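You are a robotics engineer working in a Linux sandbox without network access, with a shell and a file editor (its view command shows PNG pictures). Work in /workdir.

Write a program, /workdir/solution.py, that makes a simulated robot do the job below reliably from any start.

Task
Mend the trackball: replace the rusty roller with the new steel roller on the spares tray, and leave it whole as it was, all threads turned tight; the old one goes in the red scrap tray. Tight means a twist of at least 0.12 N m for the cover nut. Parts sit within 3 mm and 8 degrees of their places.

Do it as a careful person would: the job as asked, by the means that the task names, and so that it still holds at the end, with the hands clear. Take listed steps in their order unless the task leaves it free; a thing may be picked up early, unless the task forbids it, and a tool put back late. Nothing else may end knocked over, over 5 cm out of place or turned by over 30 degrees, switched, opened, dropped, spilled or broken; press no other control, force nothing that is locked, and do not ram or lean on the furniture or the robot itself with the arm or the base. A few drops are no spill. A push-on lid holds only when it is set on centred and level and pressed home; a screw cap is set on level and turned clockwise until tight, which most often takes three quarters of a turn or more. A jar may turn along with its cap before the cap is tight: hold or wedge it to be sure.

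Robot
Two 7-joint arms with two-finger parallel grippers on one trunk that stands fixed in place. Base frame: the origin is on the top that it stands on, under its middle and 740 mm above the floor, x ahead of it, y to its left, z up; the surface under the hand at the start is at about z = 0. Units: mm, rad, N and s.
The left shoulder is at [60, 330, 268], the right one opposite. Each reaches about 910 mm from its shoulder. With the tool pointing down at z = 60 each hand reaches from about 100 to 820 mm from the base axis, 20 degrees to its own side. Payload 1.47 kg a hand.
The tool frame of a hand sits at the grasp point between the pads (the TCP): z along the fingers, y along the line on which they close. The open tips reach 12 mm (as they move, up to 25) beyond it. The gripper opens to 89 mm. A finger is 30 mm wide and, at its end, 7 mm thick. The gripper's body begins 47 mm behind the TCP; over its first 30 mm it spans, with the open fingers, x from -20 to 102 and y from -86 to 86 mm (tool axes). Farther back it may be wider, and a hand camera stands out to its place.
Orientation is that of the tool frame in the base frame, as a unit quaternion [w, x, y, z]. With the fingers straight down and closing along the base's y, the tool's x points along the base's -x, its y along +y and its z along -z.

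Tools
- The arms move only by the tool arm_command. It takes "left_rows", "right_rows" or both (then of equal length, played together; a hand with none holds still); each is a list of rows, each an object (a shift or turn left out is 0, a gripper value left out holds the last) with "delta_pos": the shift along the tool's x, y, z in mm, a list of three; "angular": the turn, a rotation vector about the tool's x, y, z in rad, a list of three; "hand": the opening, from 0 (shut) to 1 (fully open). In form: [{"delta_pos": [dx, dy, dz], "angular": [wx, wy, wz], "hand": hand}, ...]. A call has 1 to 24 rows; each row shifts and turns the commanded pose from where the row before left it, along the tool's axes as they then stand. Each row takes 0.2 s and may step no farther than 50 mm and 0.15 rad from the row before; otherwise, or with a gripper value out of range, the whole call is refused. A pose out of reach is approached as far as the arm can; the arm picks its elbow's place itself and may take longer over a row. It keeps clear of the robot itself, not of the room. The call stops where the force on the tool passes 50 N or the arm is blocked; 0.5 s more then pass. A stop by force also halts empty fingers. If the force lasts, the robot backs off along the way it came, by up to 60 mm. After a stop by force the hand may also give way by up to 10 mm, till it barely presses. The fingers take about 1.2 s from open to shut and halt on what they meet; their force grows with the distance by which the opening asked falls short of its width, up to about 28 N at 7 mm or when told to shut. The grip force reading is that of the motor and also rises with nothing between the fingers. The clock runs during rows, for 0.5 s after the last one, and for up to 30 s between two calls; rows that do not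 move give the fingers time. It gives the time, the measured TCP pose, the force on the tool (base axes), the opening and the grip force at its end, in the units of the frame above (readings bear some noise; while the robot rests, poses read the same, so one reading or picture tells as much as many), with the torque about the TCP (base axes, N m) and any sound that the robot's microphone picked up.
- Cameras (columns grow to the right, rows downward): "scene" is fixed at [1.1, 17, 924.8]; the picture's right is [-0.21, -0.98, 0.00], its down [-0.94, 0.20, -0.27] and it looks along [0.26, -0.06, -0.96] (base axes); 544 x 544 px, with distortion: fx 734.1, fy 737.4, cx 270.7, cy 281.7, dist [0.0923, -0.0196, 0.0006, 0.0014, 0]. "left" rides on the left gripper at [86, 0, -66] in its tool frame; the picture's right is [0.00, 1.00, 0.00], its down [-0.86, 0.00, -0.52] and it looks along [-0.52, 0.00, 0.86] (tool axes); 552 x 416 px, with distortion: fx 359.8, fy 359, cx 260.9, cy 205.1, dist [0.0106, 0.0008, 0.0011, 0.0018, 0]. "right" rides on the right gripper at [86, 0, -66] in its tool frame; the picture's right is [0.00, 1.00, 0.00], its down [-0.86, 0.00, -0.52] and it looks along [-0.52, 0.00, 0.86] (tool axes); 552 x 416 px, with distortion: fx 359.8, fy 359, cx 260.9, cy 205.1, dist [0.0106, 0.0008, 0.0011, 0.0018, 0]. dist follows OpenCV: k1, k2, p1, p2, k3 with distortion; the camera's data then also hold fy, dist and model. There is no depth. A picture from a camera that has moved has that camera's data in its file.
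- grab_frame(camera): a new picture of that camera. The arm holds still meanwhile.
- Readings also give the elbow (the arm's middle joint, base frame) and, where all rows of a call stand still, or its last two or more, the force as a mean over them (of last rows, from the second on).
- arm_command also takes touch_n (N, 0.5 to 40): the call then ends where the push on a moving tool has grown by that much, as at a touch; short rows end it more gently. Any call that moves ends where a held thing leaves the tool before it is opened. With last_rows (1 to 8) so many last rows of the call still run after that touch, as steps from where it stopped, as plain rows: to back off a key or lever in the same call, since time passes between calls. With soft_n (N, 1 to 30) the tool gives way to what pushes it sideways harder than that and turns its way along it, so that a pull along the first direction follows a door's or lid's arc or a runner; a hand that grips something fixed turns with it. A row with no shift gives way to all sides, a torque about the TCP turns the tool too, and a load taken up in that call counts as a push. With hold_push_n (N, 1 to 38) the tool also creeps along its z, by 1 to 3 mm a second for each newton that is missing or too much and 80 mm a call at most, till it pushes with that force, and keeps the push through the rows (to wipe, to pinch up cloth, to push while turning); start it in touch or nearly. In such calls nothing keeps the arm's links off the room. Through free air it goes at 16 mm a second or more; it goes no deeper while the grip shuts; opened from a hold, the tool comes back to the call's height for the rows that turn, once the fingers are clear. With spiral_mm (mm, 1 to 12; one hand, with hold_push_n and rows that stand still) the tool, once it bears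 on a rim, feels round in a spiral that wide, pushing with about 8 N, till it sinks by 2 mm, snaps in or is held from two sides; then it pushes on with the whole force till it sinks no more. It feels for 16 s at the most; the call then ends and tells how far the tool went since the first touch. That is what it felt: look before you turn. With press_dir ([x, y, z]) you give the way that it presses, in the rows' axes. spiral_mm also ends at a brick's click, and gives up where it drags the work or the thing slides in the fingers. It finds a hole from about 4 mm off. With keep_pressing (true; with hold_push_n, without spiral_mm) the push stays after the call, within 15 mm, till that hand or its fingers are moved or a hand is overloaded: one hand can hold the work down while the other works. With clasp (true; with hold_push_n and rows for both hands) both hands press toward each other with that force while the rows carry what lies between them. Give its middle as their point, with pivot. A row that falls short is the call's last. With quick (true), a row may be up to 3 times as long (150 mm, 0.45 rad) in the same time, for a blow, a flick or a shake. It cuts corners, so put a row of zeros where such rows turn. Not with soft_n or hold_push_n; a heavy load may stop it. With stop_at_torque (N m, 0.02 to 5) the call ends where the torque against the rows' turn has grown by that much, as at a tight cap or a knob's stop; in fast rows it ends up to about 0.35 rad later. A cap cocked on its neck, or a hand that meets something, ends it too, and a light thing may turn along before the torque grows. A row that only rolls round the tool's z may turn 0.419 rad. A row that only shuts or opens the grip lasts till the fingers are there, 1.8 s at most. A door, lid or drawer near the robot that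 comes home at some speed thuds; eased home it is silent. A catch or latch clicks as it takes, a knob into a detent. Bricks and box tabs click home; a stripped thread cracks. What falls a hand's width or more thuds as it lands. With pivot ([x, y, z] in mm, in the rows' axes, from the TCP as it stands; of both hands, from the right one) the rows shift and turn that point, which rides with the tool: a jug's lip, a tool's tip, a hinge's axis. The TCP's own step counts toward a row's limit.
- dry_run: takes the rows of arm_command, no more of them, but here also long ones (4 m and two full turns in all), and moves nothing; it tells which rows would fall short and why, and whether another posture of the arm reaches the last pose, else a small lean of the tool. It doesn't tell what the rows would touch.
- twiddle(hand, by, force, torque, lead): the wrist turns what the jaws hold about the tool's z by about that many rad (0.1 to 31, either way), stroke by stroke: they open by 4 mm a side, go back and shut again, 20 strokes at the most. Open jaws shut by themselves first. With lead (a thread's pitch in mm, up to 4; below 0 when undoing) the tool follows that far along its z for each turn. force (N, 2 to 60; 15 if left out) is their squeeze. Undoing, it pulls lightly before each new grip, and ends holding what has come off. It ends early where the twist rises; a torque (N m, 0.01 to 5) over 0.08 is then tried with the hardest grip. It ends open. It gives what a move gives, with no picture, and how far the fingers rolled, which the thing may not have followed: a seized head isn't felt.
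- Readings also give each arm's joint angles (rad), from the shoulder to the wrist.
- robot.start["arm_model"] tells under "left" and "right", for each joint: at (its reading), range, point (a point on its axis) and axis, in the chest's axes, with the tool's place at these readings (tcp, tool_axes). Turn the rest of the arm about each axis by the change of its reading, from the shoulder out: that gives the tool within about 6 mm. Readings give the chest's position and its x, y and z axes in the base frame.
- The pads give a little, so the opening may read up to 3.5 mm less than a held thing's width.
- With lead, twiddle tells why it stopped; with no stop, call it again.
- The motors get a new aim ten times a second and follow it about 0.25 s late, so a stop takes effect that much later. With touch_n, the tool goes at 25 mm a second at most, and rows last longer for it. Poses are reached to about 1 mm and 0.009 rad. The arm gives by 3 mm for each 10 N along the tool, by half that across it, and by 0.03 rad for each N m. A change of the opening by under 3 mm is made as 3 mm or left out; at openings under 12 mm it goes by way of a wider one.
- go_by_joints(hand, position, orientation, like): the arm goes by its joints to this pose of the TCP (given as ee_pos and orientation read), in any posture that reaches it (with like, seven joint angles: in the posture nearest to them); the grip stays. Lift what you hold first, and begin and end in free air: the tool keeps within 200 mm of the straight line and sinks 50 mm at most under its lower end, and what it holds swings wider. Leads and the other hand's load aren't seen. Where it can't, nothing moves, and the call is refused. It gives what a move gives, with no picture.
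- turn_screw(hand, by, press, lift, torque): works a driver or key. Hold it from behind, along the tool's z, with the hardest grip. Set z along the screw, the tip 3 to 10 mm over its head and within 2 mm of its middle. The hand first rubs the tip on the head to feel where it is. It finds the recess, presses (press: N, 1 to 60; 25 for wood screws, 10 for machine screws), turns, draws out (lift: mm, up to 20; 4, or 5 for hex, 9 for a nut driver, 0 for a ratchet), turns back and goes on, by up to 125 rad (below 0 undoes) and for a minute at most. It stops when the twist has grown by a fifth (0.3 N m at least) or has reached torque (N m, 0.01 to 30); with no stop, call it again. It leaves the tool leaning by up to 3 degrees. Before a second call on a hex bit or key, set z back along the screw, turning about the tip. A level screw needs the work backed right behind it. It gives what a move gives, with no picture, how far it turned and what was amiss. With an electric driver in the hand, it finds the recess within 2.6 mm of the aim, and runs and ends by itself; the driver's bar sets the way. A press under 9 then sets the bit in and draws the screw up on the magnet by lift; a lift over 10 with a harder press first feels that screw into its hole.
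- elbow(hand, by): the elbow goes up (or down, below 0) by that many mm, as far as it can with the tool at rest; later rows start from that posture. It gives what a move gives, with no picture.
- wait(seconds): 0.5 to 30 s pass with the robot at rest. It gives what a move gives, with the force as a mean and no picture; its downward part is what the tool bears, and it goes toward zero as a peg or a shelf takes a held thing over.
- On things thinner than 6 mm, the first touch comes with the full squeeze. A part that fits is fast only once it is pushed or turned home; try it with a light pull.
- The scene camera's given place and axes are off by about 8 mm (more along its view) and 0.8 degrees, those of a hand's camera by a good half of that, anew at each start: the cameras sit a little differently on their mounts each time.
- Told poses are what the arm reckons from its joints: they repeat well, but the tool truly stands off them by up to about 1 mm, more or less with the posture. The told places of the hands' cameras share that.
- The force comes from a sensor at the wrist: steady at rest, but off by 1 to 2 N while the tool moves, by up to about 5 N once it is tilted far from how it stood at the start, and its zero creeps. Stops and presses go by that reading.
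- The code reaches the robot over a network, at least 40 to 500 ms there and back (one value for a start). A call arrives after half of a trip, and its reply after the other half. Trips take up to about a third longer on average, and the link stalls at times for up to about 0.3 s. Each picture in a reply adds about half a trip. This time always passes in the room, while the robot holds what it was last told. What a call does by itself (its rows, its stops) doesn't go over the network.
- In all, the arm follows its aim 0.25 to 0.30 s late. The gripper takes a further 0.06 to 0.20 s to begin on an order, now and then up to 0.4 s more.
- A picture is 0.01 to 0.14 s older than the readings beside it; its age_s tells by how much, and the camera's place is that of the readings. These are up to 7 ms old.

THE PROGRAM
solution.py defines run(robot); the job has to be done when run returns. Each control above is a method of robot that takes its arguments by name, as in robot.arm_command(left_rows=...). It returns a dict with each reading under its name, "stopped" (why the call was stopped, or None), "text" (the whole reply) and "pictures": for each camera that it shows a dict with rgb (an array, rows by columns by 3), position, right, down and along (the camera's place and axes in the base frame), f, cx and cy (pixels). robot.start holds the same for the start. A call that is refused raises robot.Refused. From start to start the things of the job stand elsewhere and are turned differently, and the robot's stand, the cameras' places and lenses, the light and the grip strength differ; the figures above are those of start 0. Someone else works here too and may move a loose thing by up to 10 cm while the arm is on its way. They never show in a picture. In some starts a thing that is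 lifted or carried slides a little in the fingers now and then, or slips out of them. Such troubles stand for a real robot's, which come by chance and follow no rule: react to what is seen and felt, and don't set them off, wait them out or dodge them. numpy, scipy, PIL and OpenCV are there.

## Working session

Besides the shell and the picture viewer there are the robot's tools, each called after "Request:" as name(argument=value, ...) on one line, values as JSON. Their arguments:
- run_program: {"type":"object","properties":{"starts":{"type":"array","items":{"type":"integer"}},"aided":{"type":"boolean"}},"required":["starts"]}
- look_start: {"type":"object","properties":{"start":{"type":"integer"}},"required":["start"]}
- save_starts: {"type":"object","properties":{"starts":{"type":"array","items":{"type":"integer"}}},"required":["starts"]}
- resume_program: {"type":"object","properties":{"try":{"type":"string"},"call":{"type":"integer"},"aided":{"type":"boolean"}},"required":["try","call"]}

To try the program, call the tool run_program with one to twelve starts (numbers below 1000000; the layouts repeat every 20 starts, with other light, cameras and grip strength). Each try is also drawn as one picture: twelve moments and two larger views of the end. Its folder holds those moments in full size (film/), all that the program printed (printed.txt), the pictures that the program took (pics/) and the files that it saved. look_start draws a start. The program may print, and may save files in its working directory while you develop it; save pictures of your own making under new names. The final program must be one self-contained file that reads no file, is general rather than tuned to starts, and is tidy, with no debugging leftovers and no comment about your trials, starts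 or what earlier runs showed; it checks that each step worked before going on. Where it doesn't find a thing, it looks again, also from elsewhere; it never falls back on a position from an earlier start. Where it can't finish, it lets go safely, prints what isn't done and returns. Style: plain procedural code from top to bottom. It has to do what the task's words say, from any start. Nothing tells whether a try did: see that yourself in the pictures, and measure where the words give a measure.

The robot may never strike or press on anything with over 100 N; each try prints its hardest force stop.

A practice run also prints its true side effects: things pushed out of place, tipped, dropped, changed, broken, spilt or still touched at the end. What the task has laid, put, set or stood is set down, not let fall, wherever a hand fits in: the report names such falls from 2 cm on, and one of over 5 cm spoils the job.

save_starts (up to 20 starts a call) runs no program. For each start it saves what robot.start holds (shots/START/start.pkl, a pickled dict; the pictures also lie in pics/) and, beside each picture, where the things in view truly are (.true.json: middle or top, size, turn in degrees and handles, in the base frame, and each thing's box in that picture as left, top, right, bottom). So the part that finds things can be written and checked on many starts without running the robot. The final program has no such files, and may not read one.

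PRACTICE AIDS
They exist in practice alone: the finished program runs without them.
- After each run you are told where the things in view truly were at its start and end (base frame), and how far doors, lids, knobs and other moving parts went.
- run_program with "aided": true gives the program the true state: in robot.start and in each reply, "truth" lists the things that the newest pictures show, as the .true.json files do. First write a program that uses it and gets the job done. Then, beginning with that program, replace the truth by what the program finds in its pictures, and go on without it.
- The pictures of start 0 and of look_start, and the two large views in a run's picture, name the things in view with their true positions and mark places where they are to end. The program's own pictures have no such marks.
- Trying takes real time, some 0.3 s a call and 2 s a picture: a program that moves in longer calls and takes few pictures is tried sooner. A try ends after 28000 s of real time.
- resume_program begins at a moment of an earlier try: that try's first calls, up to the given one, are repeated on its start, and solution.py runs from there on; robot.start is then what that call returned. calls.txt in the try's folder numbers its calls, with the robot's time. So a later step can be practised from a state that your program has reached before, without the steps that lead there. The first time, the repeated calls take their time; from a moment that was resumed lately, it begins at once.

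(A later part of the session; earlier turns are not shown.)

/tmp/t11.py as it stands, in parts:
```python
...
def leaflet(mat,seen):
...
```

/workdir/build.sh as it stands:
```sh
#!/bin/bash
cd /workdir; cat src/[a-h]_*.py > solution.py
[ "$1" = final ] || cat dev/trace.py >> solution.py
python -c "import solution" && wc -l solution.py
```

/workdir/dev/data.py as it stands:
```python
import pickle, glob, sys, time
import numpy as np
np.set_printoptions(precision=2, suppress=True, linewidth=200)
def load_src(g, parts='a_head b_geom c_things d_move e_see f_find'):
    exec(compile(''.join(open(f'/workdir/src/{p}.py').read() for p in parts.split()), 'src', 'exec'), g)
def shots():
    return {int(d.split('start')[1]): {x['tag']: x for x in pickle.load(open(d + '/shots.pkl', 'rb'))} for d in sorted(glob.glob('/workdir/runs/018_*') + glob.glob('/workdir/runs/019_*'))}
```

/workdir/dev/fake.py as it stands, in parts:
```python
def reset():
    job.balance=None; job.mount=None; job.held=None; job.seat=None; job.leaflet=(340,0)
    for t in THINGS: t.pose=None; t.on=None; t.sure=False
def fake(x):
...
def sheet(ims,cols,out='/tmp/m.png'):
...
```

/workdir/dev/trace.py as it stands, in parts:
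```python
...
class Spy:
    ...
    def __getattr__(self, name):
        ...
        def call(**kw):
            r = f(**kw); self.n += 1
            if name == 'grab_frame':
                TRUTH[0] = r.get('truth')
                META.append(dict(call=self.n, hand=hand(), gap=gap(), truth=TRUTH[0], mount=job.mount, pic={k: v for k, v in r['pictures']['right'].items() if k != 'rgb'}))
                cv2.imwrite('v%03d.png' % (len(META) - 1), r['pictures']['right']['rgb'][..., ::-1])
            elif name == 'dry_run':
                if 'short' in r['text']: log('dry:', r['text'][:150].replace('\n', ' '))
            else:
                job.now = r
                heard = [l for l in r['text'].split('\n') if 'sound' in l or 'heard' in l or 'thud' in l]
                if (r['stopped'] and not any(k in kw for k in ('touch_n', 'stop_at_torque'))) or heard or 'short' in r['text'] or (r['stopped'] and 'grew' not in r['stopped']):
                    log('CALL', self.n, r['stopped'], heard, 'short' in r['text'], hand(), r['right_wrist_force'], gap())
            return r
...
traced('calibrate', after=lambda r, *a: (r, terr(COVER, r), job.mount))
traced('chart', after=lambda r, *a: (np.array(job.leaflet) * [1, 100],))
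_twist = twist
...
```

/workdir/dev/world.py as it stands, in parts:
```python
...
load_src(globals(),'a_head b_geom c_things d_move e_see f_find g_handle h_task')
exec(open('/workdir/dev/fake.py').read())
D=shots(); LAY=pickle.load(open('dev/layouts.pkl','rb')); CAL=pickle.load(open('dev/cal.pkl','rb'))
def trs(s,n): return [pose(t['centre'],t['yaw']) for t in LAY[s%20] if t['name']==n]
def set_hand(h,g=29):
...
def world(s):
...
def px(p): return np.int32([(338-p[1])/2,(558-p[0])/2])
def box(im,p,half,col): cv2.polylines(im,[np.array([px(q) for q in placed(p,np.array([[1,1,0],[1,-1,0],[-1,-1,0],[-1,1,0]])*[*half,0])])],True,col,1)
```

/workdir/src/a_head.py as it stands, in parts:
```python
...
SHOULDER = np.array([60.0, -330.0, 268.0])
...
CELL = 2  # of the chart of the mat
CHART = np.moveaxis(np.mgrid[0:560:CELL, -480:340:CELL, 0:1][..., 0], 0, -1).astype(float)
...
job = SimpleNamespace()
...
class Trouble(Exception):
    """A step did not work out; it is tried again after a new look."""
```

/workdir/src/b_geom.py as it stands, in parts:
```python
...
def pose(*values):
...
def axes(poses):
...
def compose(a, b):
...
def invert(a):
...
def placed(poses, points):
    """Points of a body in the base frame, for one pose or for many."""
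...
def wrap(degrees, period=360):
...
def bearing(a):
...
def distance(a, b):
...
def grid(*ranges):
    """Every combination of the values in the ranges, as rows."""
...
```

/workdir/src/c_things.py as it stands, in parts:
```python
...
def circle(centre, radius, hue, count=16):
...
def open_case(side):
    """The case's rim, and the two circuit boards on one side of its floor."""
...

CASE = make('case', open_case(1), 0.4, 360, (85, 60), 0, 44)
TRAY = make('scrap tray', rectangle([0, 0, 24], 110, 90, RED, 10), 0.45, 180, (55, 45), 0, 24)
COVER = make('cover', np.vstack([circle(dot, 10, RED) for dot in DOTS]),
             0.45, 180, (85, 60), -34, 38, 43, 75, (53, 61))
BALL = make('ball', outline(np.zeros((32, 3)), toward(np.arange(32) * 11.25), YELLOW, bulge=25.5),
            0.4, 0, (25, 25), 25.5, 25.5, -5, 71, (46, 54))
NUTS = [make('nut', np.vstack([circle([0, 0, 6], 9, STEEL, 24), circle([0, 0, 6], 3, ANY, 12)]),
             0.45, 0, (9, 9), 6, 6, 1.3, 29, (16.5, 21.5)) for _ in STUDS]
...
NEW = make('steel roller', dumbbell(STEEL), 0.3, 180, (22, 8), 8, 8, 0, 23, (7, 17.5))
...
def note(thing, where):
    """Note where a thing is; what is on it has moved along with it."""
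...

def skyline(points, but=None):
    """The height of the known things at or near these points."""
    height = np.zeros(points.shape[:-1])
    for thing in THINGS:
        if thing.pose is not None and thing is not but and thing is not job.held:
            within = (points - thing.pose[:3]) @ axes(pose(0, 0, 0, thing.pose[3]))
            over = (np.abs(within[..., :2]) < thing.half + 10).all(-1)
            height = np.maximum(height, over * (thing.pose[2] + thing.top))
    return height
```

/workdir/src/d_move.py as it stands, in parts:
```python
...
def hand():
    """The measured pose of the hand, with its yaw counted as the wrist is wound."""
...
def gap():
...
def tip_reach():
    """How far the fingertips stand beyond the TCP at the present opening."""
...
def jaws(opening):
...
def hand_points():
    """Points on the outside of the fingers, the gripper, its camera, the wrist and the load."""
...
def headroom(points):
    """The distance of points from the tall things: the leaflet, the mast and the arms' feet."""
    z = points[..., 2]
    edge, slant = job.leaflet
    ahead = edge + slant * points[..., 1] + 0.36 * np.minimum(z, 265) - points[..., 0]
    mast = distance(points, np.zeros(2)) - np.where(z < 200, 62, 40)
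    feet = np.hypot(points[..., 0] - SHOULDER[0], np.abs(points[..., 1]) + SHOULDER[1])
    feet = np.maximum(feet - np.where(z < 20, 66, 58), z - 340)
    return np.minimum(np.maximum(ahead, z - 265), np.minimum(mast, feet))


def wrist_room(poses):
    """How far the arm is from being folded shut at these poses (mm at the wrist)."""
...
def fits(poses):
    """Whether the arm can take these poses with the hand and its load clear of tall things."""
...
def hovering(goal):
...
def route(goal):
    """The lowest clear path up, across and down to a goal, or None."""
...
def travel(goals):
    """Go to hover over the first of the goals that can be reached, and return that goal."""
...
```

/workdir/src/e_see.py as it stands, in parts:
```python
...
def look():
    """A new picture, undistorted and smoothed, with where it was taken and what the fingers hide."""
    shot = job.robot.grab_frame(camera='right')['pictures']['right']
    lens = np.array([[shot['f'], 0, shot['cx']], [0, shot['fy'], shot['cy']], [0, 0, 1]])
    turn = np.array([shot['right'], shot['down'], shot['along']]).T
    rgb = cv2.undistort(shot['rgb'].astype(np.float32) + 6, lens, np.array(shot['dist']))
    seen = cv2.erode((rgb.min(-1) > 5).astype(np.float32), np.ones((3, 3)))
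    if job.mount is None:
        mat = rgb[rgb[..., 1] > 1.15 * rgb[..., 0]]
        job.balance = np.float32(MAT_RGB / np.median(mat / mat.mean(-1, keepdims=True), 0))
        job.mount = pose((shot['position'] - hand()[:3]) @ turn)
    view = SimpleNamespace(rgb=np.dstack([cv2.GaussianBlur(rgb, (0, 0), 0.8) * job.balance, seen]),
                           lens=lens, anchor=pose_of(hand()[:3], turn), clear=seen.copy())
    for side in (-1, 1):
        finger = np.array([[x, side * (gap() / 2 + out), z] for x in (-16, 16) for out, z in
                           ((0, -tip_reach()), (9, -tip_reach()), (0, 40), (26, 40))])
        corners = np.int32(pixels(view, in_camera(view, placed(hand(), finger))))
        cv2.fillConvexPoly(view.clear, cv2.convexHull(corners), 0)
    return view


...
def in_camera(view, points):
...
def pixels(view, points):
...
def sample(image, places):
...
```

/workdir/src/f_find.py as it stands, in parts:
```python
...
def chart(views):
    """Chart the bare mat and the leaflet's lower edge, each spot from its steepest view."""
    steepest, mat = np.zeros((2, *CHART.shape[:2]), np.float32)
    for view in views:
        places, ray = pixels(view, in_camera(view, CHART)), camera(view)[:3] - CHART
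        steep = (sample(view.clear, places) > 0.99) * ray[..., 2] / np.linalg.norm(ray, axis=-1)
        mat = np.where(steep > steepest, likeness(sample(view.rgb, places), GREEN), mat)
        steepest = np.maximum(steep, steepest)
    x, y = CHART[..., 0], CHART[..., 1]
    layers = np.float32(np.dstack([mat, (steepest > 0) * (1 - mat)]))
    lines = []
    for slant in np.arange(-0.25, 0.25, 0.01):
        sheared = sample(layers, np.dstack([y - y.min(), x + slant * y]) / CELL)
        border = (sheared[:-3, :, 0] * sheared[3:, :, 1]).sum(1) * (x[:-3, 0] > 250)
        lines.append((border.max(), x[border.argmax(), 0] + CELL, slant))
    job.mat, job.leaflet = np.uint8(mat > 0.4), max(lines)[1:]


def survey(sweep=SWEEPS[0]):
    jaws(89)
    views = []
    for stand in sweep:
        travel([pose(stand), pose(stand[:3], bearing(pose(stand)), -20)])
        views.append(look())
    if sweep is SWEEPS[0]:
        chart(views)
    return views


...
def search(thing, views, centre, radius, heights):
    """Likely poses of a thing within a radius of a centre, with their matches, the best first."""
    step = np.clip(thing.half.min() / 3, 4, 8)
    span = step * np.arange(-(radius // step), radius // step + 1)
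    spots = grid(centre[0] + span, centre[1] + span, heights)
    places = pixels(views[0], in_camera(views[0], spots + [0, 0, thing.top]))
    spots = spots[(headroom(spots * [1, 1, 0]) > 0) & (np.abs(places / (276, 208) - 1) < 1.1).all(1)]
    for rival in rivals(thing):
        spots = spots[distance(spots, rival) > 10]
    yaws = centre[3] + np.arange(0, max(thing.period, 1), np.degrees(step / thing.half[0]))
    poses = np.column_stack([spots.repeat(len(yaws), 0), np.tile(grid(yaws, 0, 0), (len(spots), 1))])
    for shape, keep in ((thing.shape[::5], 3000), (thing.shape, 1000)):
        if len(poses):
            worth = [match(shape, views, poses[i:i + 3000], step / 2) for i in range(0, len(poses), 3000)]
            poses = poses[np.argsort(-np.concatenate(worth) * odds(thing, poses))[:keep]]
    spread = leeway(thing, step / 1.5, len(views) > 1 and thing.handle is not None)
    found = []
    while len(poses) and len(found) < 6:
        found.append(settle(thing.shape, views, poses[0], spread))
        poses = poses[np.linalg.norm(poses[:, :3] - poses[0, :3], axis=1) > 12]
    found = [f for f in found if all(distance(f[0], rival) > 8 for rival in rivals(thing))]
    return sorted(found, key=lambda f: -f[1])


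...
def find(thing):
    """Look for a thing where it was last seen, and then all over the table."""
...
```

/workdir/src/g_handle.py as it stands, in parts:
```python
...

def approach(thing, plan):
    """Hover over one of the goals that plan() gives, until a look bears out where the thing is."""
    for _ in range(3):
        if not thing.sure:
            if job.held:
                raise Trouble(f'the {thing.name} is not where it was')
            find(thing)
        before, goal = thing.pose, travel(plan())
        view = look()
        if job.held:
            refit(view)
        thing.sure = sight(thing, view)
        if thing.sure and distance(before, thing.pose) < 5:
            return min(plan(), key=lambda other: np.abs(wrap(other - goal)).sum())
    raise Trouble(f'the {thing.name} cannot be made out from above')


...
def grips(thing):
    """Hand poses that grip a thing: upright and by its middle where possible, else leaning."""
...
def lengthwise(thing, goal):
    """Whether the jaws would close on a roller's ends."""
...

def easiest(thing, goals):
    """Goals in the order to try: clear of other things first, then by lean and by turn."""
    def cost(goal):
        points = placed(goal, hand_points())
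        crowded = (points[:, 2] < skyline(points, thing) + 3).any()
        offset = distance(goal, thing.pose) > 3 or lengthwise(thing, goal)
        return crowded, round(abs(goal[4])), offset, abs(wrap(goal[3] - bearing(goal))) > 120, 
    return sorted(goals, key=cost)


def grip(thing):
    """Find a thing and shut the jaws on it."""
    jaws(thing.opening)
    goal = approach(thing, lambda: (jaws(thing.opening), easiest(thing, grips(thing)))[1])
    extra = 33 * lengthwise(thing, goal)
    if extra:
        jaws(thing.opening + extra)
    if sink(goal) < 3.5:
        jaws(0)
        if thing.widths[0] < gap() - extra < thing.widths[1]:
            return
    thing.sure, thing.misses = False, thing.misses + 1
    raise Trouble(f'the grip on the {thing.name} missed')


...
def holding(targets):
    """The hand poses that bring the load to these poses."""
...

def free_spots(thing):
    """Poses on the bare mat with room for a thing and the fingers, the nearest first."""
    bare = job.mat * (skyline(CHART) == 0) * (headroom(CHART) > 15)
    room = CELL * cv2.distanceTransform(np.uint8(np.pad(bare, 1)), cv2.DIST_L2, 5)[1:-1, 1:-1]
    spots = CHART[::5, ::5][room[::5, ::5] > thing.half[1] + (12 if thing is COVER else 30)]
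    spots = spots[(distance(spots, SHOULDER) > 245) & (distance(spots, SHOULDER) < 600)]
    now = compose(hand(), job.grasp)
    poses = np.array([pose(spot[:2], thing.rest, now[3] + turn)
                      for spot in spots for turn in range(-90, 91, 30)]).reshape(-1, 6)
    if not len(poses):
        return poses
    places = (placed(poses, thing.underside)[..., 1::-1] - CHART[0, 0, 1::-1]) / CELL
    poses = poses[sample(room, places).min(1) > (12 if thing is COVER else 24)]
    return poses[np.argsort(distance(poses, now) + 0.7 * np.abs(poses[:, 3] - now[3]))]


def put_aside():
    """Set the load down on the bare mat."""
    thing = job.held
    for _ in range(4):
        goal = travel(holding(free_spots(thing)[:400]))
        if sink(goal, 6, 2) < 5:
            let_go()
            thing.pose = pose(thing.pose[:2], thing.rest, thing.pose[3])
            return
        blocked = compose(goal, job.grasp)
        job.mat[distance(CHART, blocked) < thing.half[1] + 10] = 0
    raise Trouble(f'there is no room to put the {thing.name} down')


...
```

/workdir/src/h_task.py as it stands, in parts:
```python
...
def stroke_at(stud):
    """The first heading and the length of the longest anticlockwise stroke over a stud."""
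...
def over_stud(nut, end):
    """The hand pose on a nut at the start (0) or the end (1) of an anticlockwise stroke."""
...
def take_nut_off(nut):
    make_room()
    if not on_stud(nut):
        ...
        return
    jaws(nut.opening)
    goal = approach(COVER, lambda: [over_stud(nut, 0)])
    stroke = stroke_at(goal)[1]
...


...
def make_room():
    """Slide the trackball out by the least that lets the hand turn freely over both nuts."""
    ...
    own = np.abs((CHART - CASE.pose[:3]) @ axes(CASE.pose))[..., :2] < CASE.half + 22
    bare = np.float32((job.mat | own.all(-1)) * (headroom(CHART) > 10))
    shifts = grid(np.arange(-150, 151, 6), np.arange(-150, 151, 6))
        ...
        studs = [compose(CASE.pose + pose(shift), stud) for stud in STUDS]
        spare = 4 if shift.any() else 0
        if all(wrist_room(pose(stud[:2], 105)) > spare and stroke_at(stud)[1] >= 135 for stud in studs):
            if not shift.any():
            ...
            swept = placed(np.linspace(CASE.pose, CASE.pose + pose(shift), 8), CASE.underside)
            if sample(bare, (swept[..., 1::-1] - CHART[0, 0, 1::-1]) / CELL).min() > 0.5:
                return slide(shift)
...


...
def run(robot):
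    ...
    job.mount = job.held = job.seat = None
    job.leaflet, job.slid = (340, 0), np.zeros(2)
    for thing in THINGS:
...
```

View /tmp/m.png

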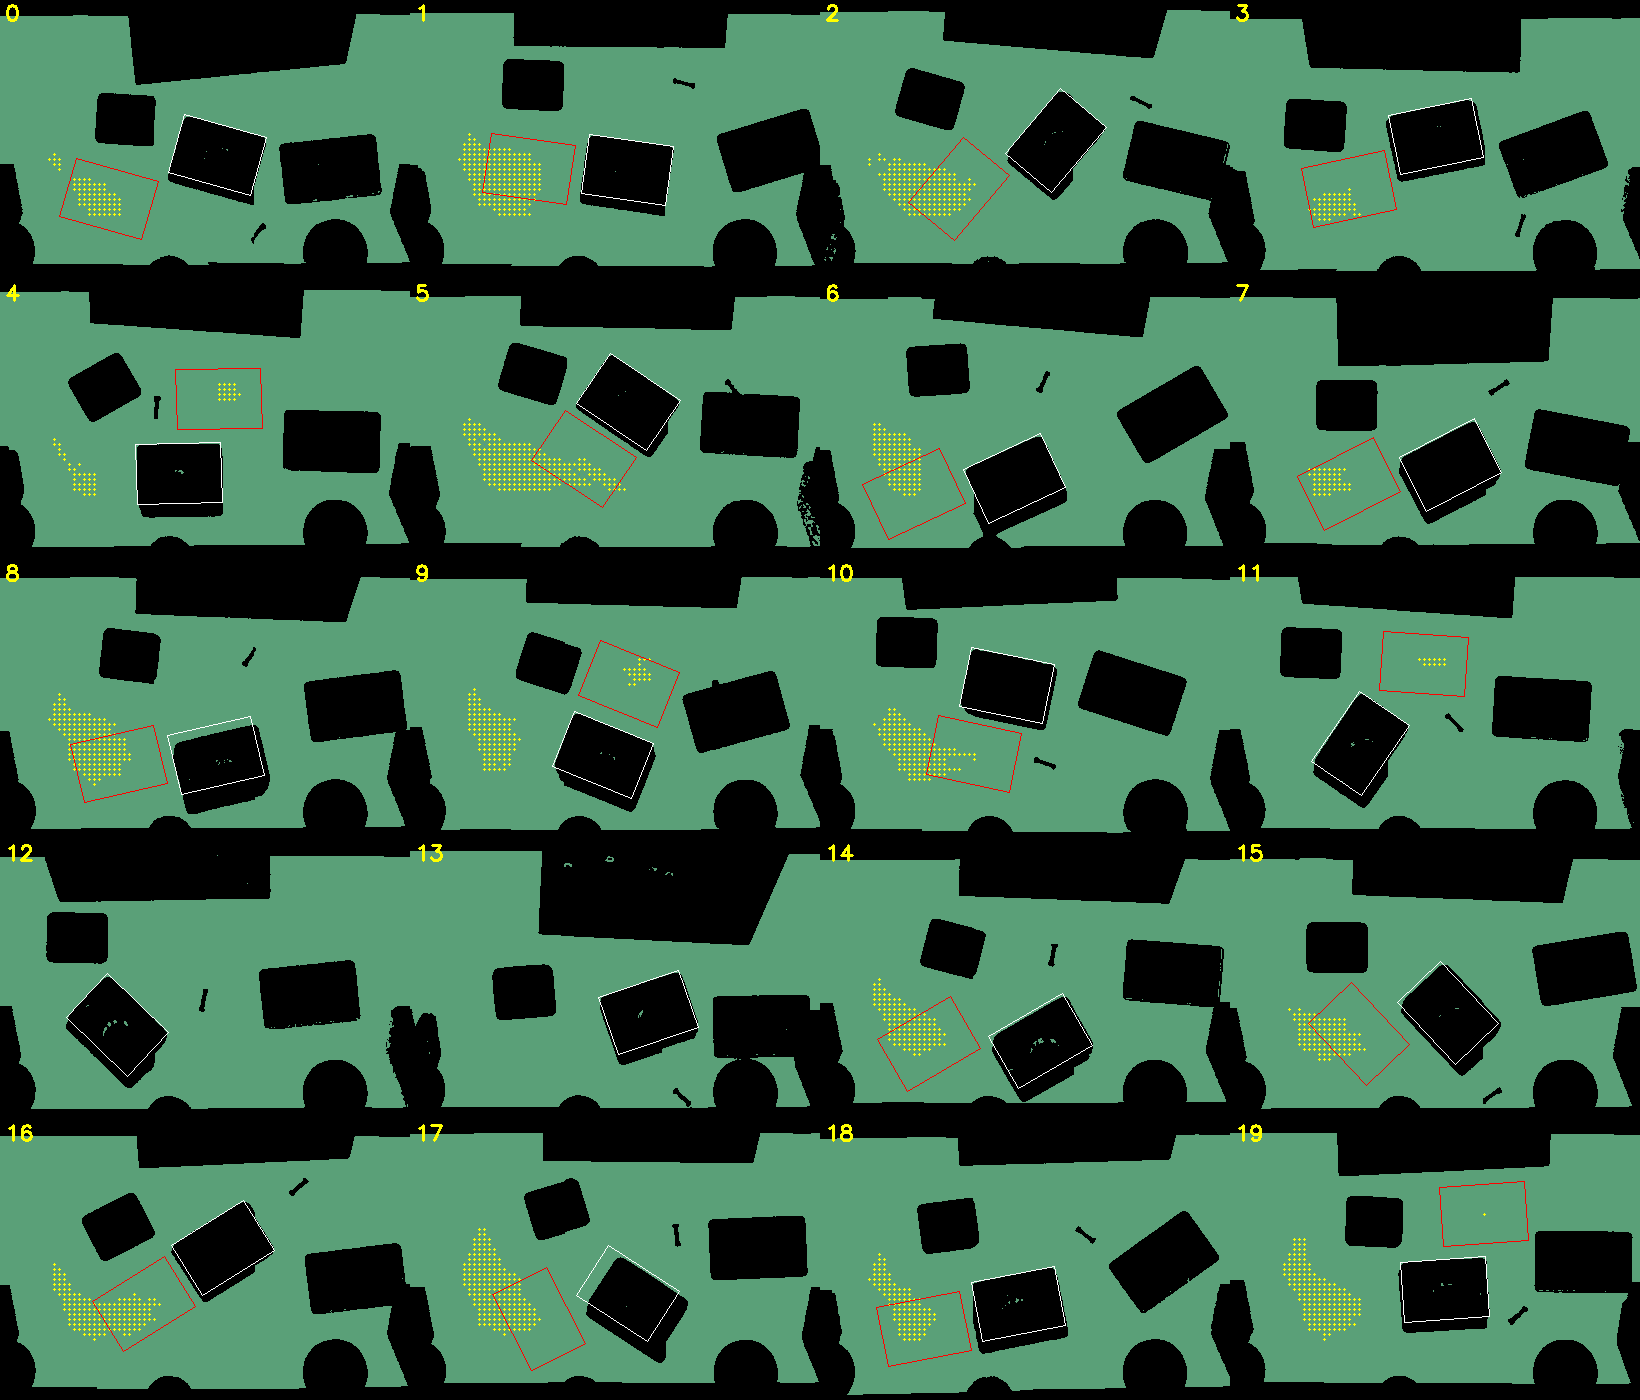

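```bash
cd /workdir; python - <<'E'
def sub(f,a,b,n=1):
    s=open('src/'+f).read(); assert a in s,(f,a); open('src/'+f,'w').write(s.replace(a,b))
def between(f,a,b,new):
    s=open('src/'+f).read(); i=s.index(a); j=s.index(b,i); open('src/'+f,'w').write(s[:i]+new+s[j:])
sub('c_things.py','YELLOW, bulge=25.5)','YELLOW, bulge=25.1)')
sub('c_things.py','open_case(1), 0.4,','open_case(1), 0.33,')
sub('c_things.py','def skyline(points, but=None):','def skyline(points, but=None, margin=10):')
sub('c_things.py','thing.half + 10).all','thing.half + margin).all')
sub('d_move.py','''    edge, slant = job.leaflet
    ahead = edge + slant * points[..., 1] + 0.36 * np.minimum(z, 265) - points[..., 0]
''','''    edge, slant, middle = job.leaflet
    ahead = edge + slant * points[..., 1] + 0.36 * np.minimum(z, 265) - points[..., 0]
    ahead = np.maximum(ahead, np.abs(points[..., 1] - middle) - 240)
''')
between('f_find.py','        border = ','\n\ndef survey','''        border = (sheared[:-3, :, 0] * sheared[3:, :, 1]).sum(1) * (x[:-3, 0] > 250)
        row = border[:-8].argmax()
        middle = y[0, np.convolve(sheared[row + 8, :, 1], np.ones(420 // CELL), 'same').argmax()]
        lines.append((border[row], x[row + 1, 0], slant, middle))
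    job.mat, job.leaflet = np.uint8(mat > 0.4), max(lines)[1:]
''')
sub('h_task.py','job.leaflet, job.slid = (340, 0),','job.leaflet, job.slid = (340, 0, -70),')
between('e_see.py','    for side in (-1, 1):\n        finger','    return view','''    bodies = [grid((-16, 16), side * (gap() / 2 + np.array([0, 9])), (-tip_reach(), 40)) for side in (-1, 1)]
    if job.held:
        top = job.held.underside * [1, 1, 0] + [0, 0, job.held.top]
        bodies.append(placed(job.grasp, np.vstack([job.held.underside, top])))
    for body in bodies:
        corners = np.int32(pixels(view, in_camera(view, placed(hand(), body))))
        cv2.fillConvexPoly(view.clear, cv2.convexHull(corners), 0)
''')
sub('e_see.py','''    bodies = [grid((-16, 16), side * (gap() / 2 + np.array([0, 9])), (-tip_reach(), 40)) for side in (-1, 1)]
''','''    finger = np.array([[x, gap() / 2 + out, z] for x in (-16, 16)
                       for out, z in ((0, -tip_reach()), (9, -tip_reach()), (0, 40), (26, 40))])
    bodies = [finger, finger * [1, -1, 1]]
''')
sub('e_see.py','what the fingers hide','what the hand hides')
between('g_handle.py','def free_spots','def put_aside','''def on_chart(layer, points):
    return sample(np.float32(layer), (points[..., 1::-1] - CHART[0, 0, 1::-1]) / CELL)


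def free_spots(thing, near):
    """Poses on the bare mat for a thing: those with room around them and near a pose first."""
    bare = job.mat * (skyline(CHART, margin=2) == 0) * (headroom(CHART) > 6)
    if thing in NUTS and CASE.on is COVER:
        for kept in free_spots(COVER, COVER.pose)[:1]:
            bare *= (np.abs((CHART - kept[:3]) @ axes(kept))[..., :2] > COVER.half + 4).any(-1)
    room = CELL * cv2.distanceTransform(np.uint8(np.pad(bare, 1)), cv2.DIST_L2, 5)[1:-1, 1:-1]
    least = 7 if thing is COVER else 18
    spots = CHART[::5, ::5][room[::5, ::5] > thing.half[1] + least]
    spots = spots[(distance(spots, SHOULDER) > 240) & (distance(spots, SHOULDER) < 700)]
    turns = np.arange(-90, 91, 15 if thing is COVER else 45)
    poses = spread_out(spots + [0, 0, thing.rest], near[3] + turns)
    if not len(poses):
        return poses
    spare = on_chart(room, placed(poses, thing.underside)).min(1) - least
    cost = (distance(poses, near) + 0.7 * np.abs(poses[:, 3] - near[3]) + 8 * np.maximum(0, 12 - spare)
            + 2 * np.maximum(0, 220 - distance(poses, np.zeros(2))))
    return poses[spare > 0][np.argsort(cost[spare > 0])]


''')
sub('g_handle.py','free_spots(thing)[:400]','free_spots(thing, compose(hand(), job.grasp))[:600]')
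sub('f_find.py','''    poses = np.column_stack([spots.repeat(len(yaws), 0), np.tile(grid(yaws, 0, 0), (len(spots), 1))])
''','''    poses = spread_out(spots, yaws)
''')
s=open('src/b_geom.py').read()
s+='''def spread_out(spots, yaws):
    """Level poses with each of the yaws at each of the spots."""
    return np.column_stack([spots.repeat(len(yaws), 0), np.tile(grid(yaws, 0, 0), (len(spots), 1))])


'''
open('src/b_geom.py','w').write(s)
sub('h_task.py','''        spare = 4 if shift.any() else 0
        if all(wrist_room(pose(stud[:2], 105)) > spare and''','''        spare = 12 if shift.any() else 4
        if all(wrist_room(pose(stud[:2], 66)) > spare and''')
sub('h_task.py','''    bare = np.float32((job.mat | own.all(-1)) * (headroom(CHART) > 10))''','''    bare = (job.mat | own.all(-1)) * (headroom(CHART) > 10)''')
sub('h_task.py','sample(bare, (swept[..., 1::-1] - CHART[0, 0, 1::-1]) / CELL).min()','on_chart(bare, swept).min()')
s=open('dev/fake.py').read().replace('job.leaflet=(340,0)','job.leaflet=(340,0,-70)'); open('dev/fake.py','w').write(s)
s=open('dev/trace.py').read().replace('* [1, 100]','* [1, 100, 1]').replace("r['text'][:150]","r['text'][:330]").replace("(r['stopped'] and 'grew' not in r['stopped'])","(r['stopped'] and 'grew' not in r['stopped'] and 'changed by as much' not in r['stopped'])"); open('dev/trace.py','w').write(s)
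E
cat > /tmp/t25.py <<'E'
exec(open('/workdir/dev/world.py').read())
ims=[]
for s in D:
    world(s); jaws=lambda g:None
    sh=[0,0]
    def slide(shift):
        global sh; sh=shift; note(COVER,COVER.pose+pose(shift))
    t0=time.time()
    try: make_room()
    except Trouble as e: sh='FAIL'
    st=[stroke_at(n.pose)[1] for n in NUTS]
    im=np.uint8(np.dstack([job.mat*90,job.mat*160,job.mat*120])[::-1,::-1]).copy()
    for n in NUTS:
        P=free_spots(n,n.pose); n.pose=P[0]; box(im,n.pose,n.half,(0,0,255))
    t1=time.time()
    set_hand(compose(COVER.pose,pose(0,0,64,90)),57); job.held=COVER; job.grasp=compose(invert(hand()),COVER.pose)
    P=free_spots(COVER,COVER.pose); ok=fits(np.array(holding(P))) if len(P) else np.zeros(0,bool)
    print(s%20,'shift',sh,'%.1fs'%(t1-t0),st,len(P),ok.sum(),ok.argmax(),'%.1fs'%(time.time()-t1),job.leaflet[2],trs(s,'leaflet')[0][1])
    for p in P[ok]: cv2.circle(im,tuple(px(p).tolist()),1,(255,255,0),-1)
    if ok.any(): box(im,P[ok][0],COVER.half,(255,0,0))
    box(im,CASE.pose,CASE.half,(255,255,255)); cv2.putText(im,str(s%20),(5,20),0,0.7,(255,255,0),2); ims.append(im)
sheet(ims,4)
E
python /tmp/t25.py
```

```text
0 shift [0, 0] 0.3s [270, 270] 1008 732 0 0.3s -142.0 -133.0
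1 shift [0, 0] 0.2s [270, 270] 1632 1332 0 0.4s -78.0 -81.0
2 shift [0, 0] 0.2s [270, 270] 1618 1603 0 0.4s -120.0 -125.0
3 shift [0, 0] 0.2s [270, 270] 502 452 0 0.1s -30.0 -33.0
4 shift [0, 0] 0.2s [270, 270] 354 296 0 0.1s -50.0 -59.0
5 shift [0, 0] 0.3s [270, 270] 2130 1564 0 0.5s -92.0 -95.0
6 shift [0, 0] 0.2s [180, 270] 1149 1128 0 0.3s -98.0 -105.0
7 shift [0, 0] 0.2s [180, 270] 438 422 0 0.1s -86.0 -85.0
8 shift [18. 24.] 0.4s [180, 270] 1995 1874 0 0.5s -144.0 -145.0
9 shift [0, 0] 0.3s [270, 270] 968 735 0 0.2s -104.0 -106.0
10 shift [0, 0] 0.2s [270, 270] 1424 1188 0 0.3s -42.0 -41.0
11 shift [0, 0] 0.2s [270, 270] 147 134 0 0.1s -14.0 -22.0
12 shift [0, 0] 0.2s [270, 225] 212 196 0 0.1s 14.0 9.0
13 shift [0, 0] 0.2s [270, 270] 293 281 0 0.1s -130.0 -132.0
14 shift [12. 12.] 0.3s [180, 270] 1465 1452 0 0.4s -150.0 -152.0
15 shift [12. 12.] 0.3s [270, 270] 1129 801 0 0.3s -116.0 -119.0
16 shift [0, 0] 0.2s [270, 270] 1492 1468 0 0.4s -150.0 -144.0
17 shift [24. 30.] 0.5s [270, 270] 2502 1825 0 0.6s -136.0 -137.0
18 shift [0, 0] 0.2s [270, 270] 1318 1197 0 0.3s -150.0 -148.0
19 shift [0, 0] 0.2s [270, 270] 1654 1473 0 0.4s -88.0 -84.0
```

View /tmp/m.png

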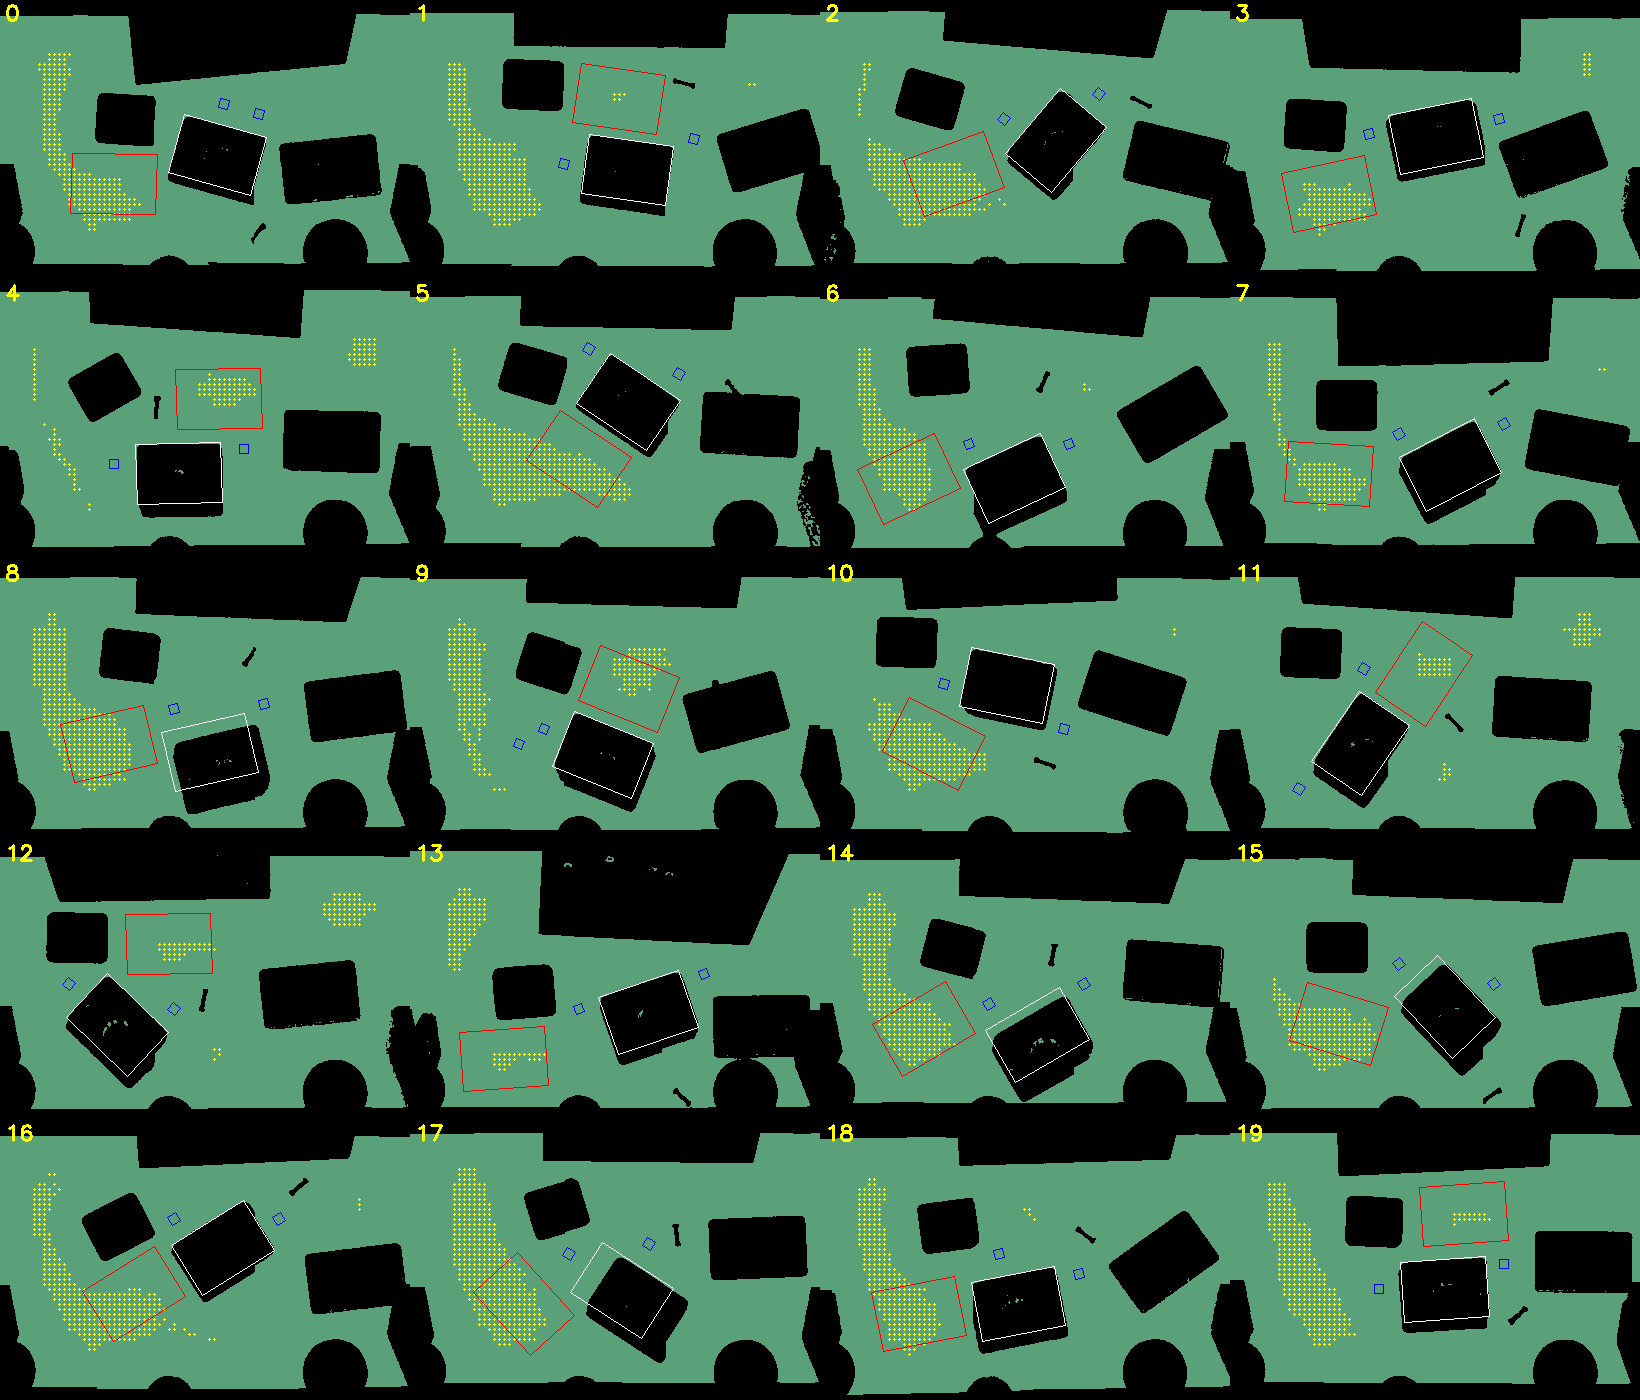

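```bash
cd /workdir; cat > /tmp/t26.py <<'E'
exec(open('/workdir/dev/world.py').read())
for s in D:
    world(s); set_hand(pose(300,-100,150),23)
    if s%20==5: NEW.pose[4]=-20
    if s%20==9: NEW.pose[4]=20
    G=easiest(NEW,grips(NEW)); out=[]
    for g in G:
        h=hovering(g)
        if fits(np.array([g,h])).all() and route(h) is not None:
            pts=placed(g,hand_points())
            out.append('p%d h%d%s w%d%s'%(round(g[4]),wrap(g[3]-bearing(g)),' L' if lengthwise(NEW,g) else '',wrist_room(g),' C' if (pts[:,2]<skyline(pts,NEW)+3).any() else ''))
    print(s%20,round(distance(NEW.pose,SHOULDER)),round(wrap(NEW.pose[3]-bearing(NEW.pose),180)),len(out),out[:9])
E
python /tmp/t26.py; ./build.sh
```

```text
0 158 64 3 ['p15 h-27 L w1 C', 'p25 h-26 L w47 C', 'p35 h-25 L w92 C']
1 352 55 44 ['p0 h55 w135', 'p0 h-124 w135', 'p0 h52 w147', 'p0 h57 w125', 'p0 h-127 w147', 'p0 h-122 w125', 'p0 h145 L w135', 'p-15 h52 w114 C', 'p-15 h57 w98 C']
2 297 60 41 ['p0 h59 w81', 'p0 h-120 w81', 'p0 h62 w72', 'p0 h-117 w72', 'p0 h56 w91', 'p0 h-30 L w81', 'p0 h-123 w91', 'p0 h149 L w81', 'p-15 h62 w50 C']
3 103 -75 4 ['p-35 h116 w10 C', 'p35 h-63 w10 C', 'p35 h14 L w44 C', 'p-45 h117 w52 C']
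4 431 -63 37 ['p0 h-63 w215', 'p0 h116 w215', 'p0 h-65 w206', 'p0 h114 w206', 'p0 h-60 w224', 'p0 h119 w224', 'p0 h26 L w215', 'p-15 h-64 w186 C', 'p-15 h113 w235 C']
5 283 34 37 ['p0 h32 w82', 'p0 h36 w52', 'p0 h-55 L w67', 'p0 h-147 w82', 'p0 h-143 w52', 'p0 h124 L w67', 'p-15 h31 w35', 'p-15 h35 w8', 'p-15 h-54 L w38']
6 371 -61 34 ['p0 h119 w154', 'p0 h-60 w154', 'p0 h-58 w164', 'p0 h116 w145', 'p0 h-63 w145', 'p0 h29 L w154', 'p0 h121 w164', 'p-15 h-57 w137 C', 'p-15 h115 w177 C']
7 314 -82 20 ['p0 h97 w97', 'p0 h101 w100', 'p0 h94 w95', 'p0 h-85 w95', 'p-15 h93 w106 C', 'p-15 h-84 w97 C', 'p15 h101 w94 C', 'p15 h95 w97 C', 'p-25 h-78 w98 C']
8 351 -64 26 ['p0 h115 w134', 'p0 h-67 w126', 'p0 h112 w126', 'p0 h118 w143', 'p0 h25 L w134', 'p-15 h-66 w108 C', 'p-15 h112 w155 C', 'p-15 h117 w176 C', 'p-15 h25 L w84 C']
9 250 11 24 ['p0 h10 w52', 'p0 h11 w16', 'p0 h-79 L w34', 'p0 h100 L w34', 'p-15 h-78 L w30', 'p-15 h99 L w52', 'p15 h10 w115', 'p15 h11 w78', 'p15 h-80 L w52']
10 243 5 20 ['p0 h5 w27', 'p0 h5 w8', 'p0 h4 w46', 'p0 h95 L w27', 'p0 h-84 L w27', 'p-15 h94 L w39 C', 'p-15 h-83 L w29 C', 'p15 h5 w71 C', 'p15 h4 w109 C']
11 285 -8 26 ['p0 h-8 w69', 'p0 h-7 w88', 'p0 h-8 w50', 'p0 h-98 L w69', 'p0 h81 L w69', 'p-15 h-7 w32 C', 'p-15 h-97 L w84 C', 'p-15 h80 L w66 C', 'p15 h-7 w150 C']
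12 319 -66 35 ['p0 h-65 w102', 'p0 h114 w102', 'p0 h-69 w95', 'p0 h110 w95', 'p0 h-62 w111', 'p0 h117 w111', 'p0 h24 L w102', 'p-15 h-68 w79 C', 'p-15 h110 w122 C']
13 125 -48 10 ['p25 h-42 w17 C', 'p25 h41 L w5 C', 'p-25 h137 w17 C', 'p35 h-41 w61 C', 'p35 h-53 w25 C', 'p-35 h138 w61 C', 'p-35 h126 w25 C', 'p-35 h-139 L w49 C', 'p-45 h139 w104 C']
14 340 -47 42 ['p0 h-47 w123', 'p0 h132 w123', 'p0 h-49 w111', 'p0 h-44 w137', 'p0 h42 L w123', 'p0 h130 w111', 'p0 h135 w137', 'p0 h-137 L w123', 'p-15 h-48 w76 C']
15 143 35 6 ['p-15 h-148 w0 C', 'p25 h-55 L w9 C', 'p-25 h124 L w9 C', 'p35 h-53 L w50 C', 'p-35 h126 L w50 C', 'p-45 h127 L w92 C']
16 371 -59 28 ['p0 h120 w154', 'p0 h118 w145', 'p0 h-61 w145', 'p0 h123 w165', 'p0 h-149 L w154', 'p-15 h117 w178 C', 'p-15 h-61 w121 C', 'p15 h118 w121 C', 'p-15 h122 w202 C']
17 303 -20 27 ['p0 h-20 w86', 'p0 h-19 w104', 'p0 h-21 w69', 'p0 h-110 L w86', 'p0 h69 L w86', 'p-15 h-19 w51 C', 'p-15 h-21 w17 C', 'p-15 h-109 L w113 C', 'p-15 h68 L w71 C']
18 302 26 27 ['p0 h26 w86', 'p0 h28 w69', 'p0 h24 w103', 'p0 h116 L w86', 'p0 h-63 L w86', 'p-15 h27 w20 C', 'p-15 h24 w52 C', 'p-15 h115 L w117 C', 'p-15 h-62 L w64 C']
19 145 -87 9 ['p25 h3 L w41 C', 'p-35 h-95 w4 C', 'p-35 h102 w17 C', 'p35 h84 w4 C', 'p35 h-77 w17 C', 'p35 h3 L w88 C', 'p-45 h88 w23 C', 'p-45 h-82 w10 C', 'p-45 h103 w54 C']
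1212 solution.py
```

```bash
cd /workdir; cat > dev/ed.py <<'E'
def sub(f,a,b):
    s=open('/workdir/src/'+f).read(); assert a in s,(f,a); open('/workdir/src/'+f,'w').write(s.replace(a,b))
def between(f,a,b,new):
    s=open('/workdir/src/'+f).read(); i=s.index(a); j=s.index(b,i) if b else len(s); open('/workdir/src/'+f,'w').write(s[:i]+new+s[j:])
E
python - <<'E'
exec(open('dev/ed.py').read())
between('g_handle.py','def easiest','def grip(','''def easiest(thing, goals):
    """Grips in the order to try: clear of other things and of the arm's limits first."""
    def cost(goal):
        points = placed(goal, hand_points())
        cluttered = (on_chart(job.mat, points[None])[0] < 0.5) & (distance(points, thing.pose) > 40)
        crowded = (points[:, 2] < 1.1 * np.maximum(skyline(points, thing), 16 * cluttered)).any()
        wound = abs(wrap(goal[3] - bearing(goal)))
        offset = distance(goal, thing.pose) > 3 or lengthwise(thing, goal)
        strained = wrist_room(goal) < 12 or wound > 145
        return crowded, round(abs(goal[4])) + 12 * strained, offset, wound > 120
    return sorted(goals, key=cost)


''')
between('g_handle.py','def grip(','    extra = ','''def grip(thing):
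    """Find a thing and shut the jaws on it."""
    goal = approach(thing, lambda: easiest(thing, grips(thing)), thing.opening)
''')
between('g_handle.py','def approach','        view = look()','''def approach(thing, plan, opening=None):
    """Hover over one of the goals that plan() gives, until a look bears out where the thing is."""
    for _ in range(3):
        if not thing.sure:
            if job.held:
                raise Trouble(f'the {thing.name} is not where it was')
            find(thing)
        if opening:
            jaws(opening)
        before, goal = thing.pose, travel(plan())
''')
sub('h_task.py','''    jaws(nut.opening)
    goal = approach(COVER, lambda: [over_stud(nut, 0)])''','''    goal = approach(COVER, lambda: [over_stud(nut, 0)], nut.opening)''')
sub('h_task.py','''    jaws(nut.opening)
    goal = approach(COVER, lambda: [over_stud(nut, 1)])''','''    goal = approach(COVER, lambda: [over_stud(nut, 1)], nut.opening)''')
E
python /tmp/t26.py | awk '$2<260'; ./build.sh
```

```text
0 158 64 3 ['p15 h-27 L w1 C', 'p25 h-26 L w47 C', 'p35 h-25 L w92 C']
3 103 -75 4 ['p35 h14 L w44 C', 'p-45 h117 w52 C', 'p-35 h116 w10 C', 'p35 h-63 w10 C']
9 250 11 24 ['p0 h10 w52', 'p0 h11 w16', 'p0 h-79 L w34', 'p0 h100 L w34', 'p-15 h-78 L w30', 'p-15 h99 L w52', 'p15 h10 w115', 'p15 h-80 L w52', 'p15 h101 L w30']
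10 243 5 20 ['p0 h5 w27', 'p0 h4 w46', 'p0 h95 L w27', 'p0 h-84 L w27', 'p0 h5 w8', 'p-15 h94 L w39 C', 'p-15 h-83 L w29 C', 'p15 h5 w71 C', 'p15 h4 w109 C']
13 125 -48 10 ['p-25 h137 w17 C', 'p-35 h138 w61 C', 'p-35 h126 w25 C', 'p-35 h-139 L w49 C', 'p25 h41 L w5 C', 'p-45 h139 w104 C', 'p-45 h127 w67 C', 'p25 h-42 w17 C', 'p35 h-41 w61 C']
15 143 35 6 ['p-15 h-148 w0 C', 'p-35 h126 L w50 C', 'p-25 h124 L w9 C', 'p-45 h127 L w92 C', 'p35 h-53 L w50 C', 'p25 h-55 L w9 C']
19 145 -87 9 ['p-35 h102 w17 C', 'p-45 h88 w23 C', 'p-45 h103 w54 C', 'p25 h3 L w41 C', 'p35 h-77 w17 C', 'p35 h3 L w88 C', 'p-35 h-95 w4 C', 'p35 h84 w4 C', 'p-45 h-82 w10 C']
1214 solution.py
```

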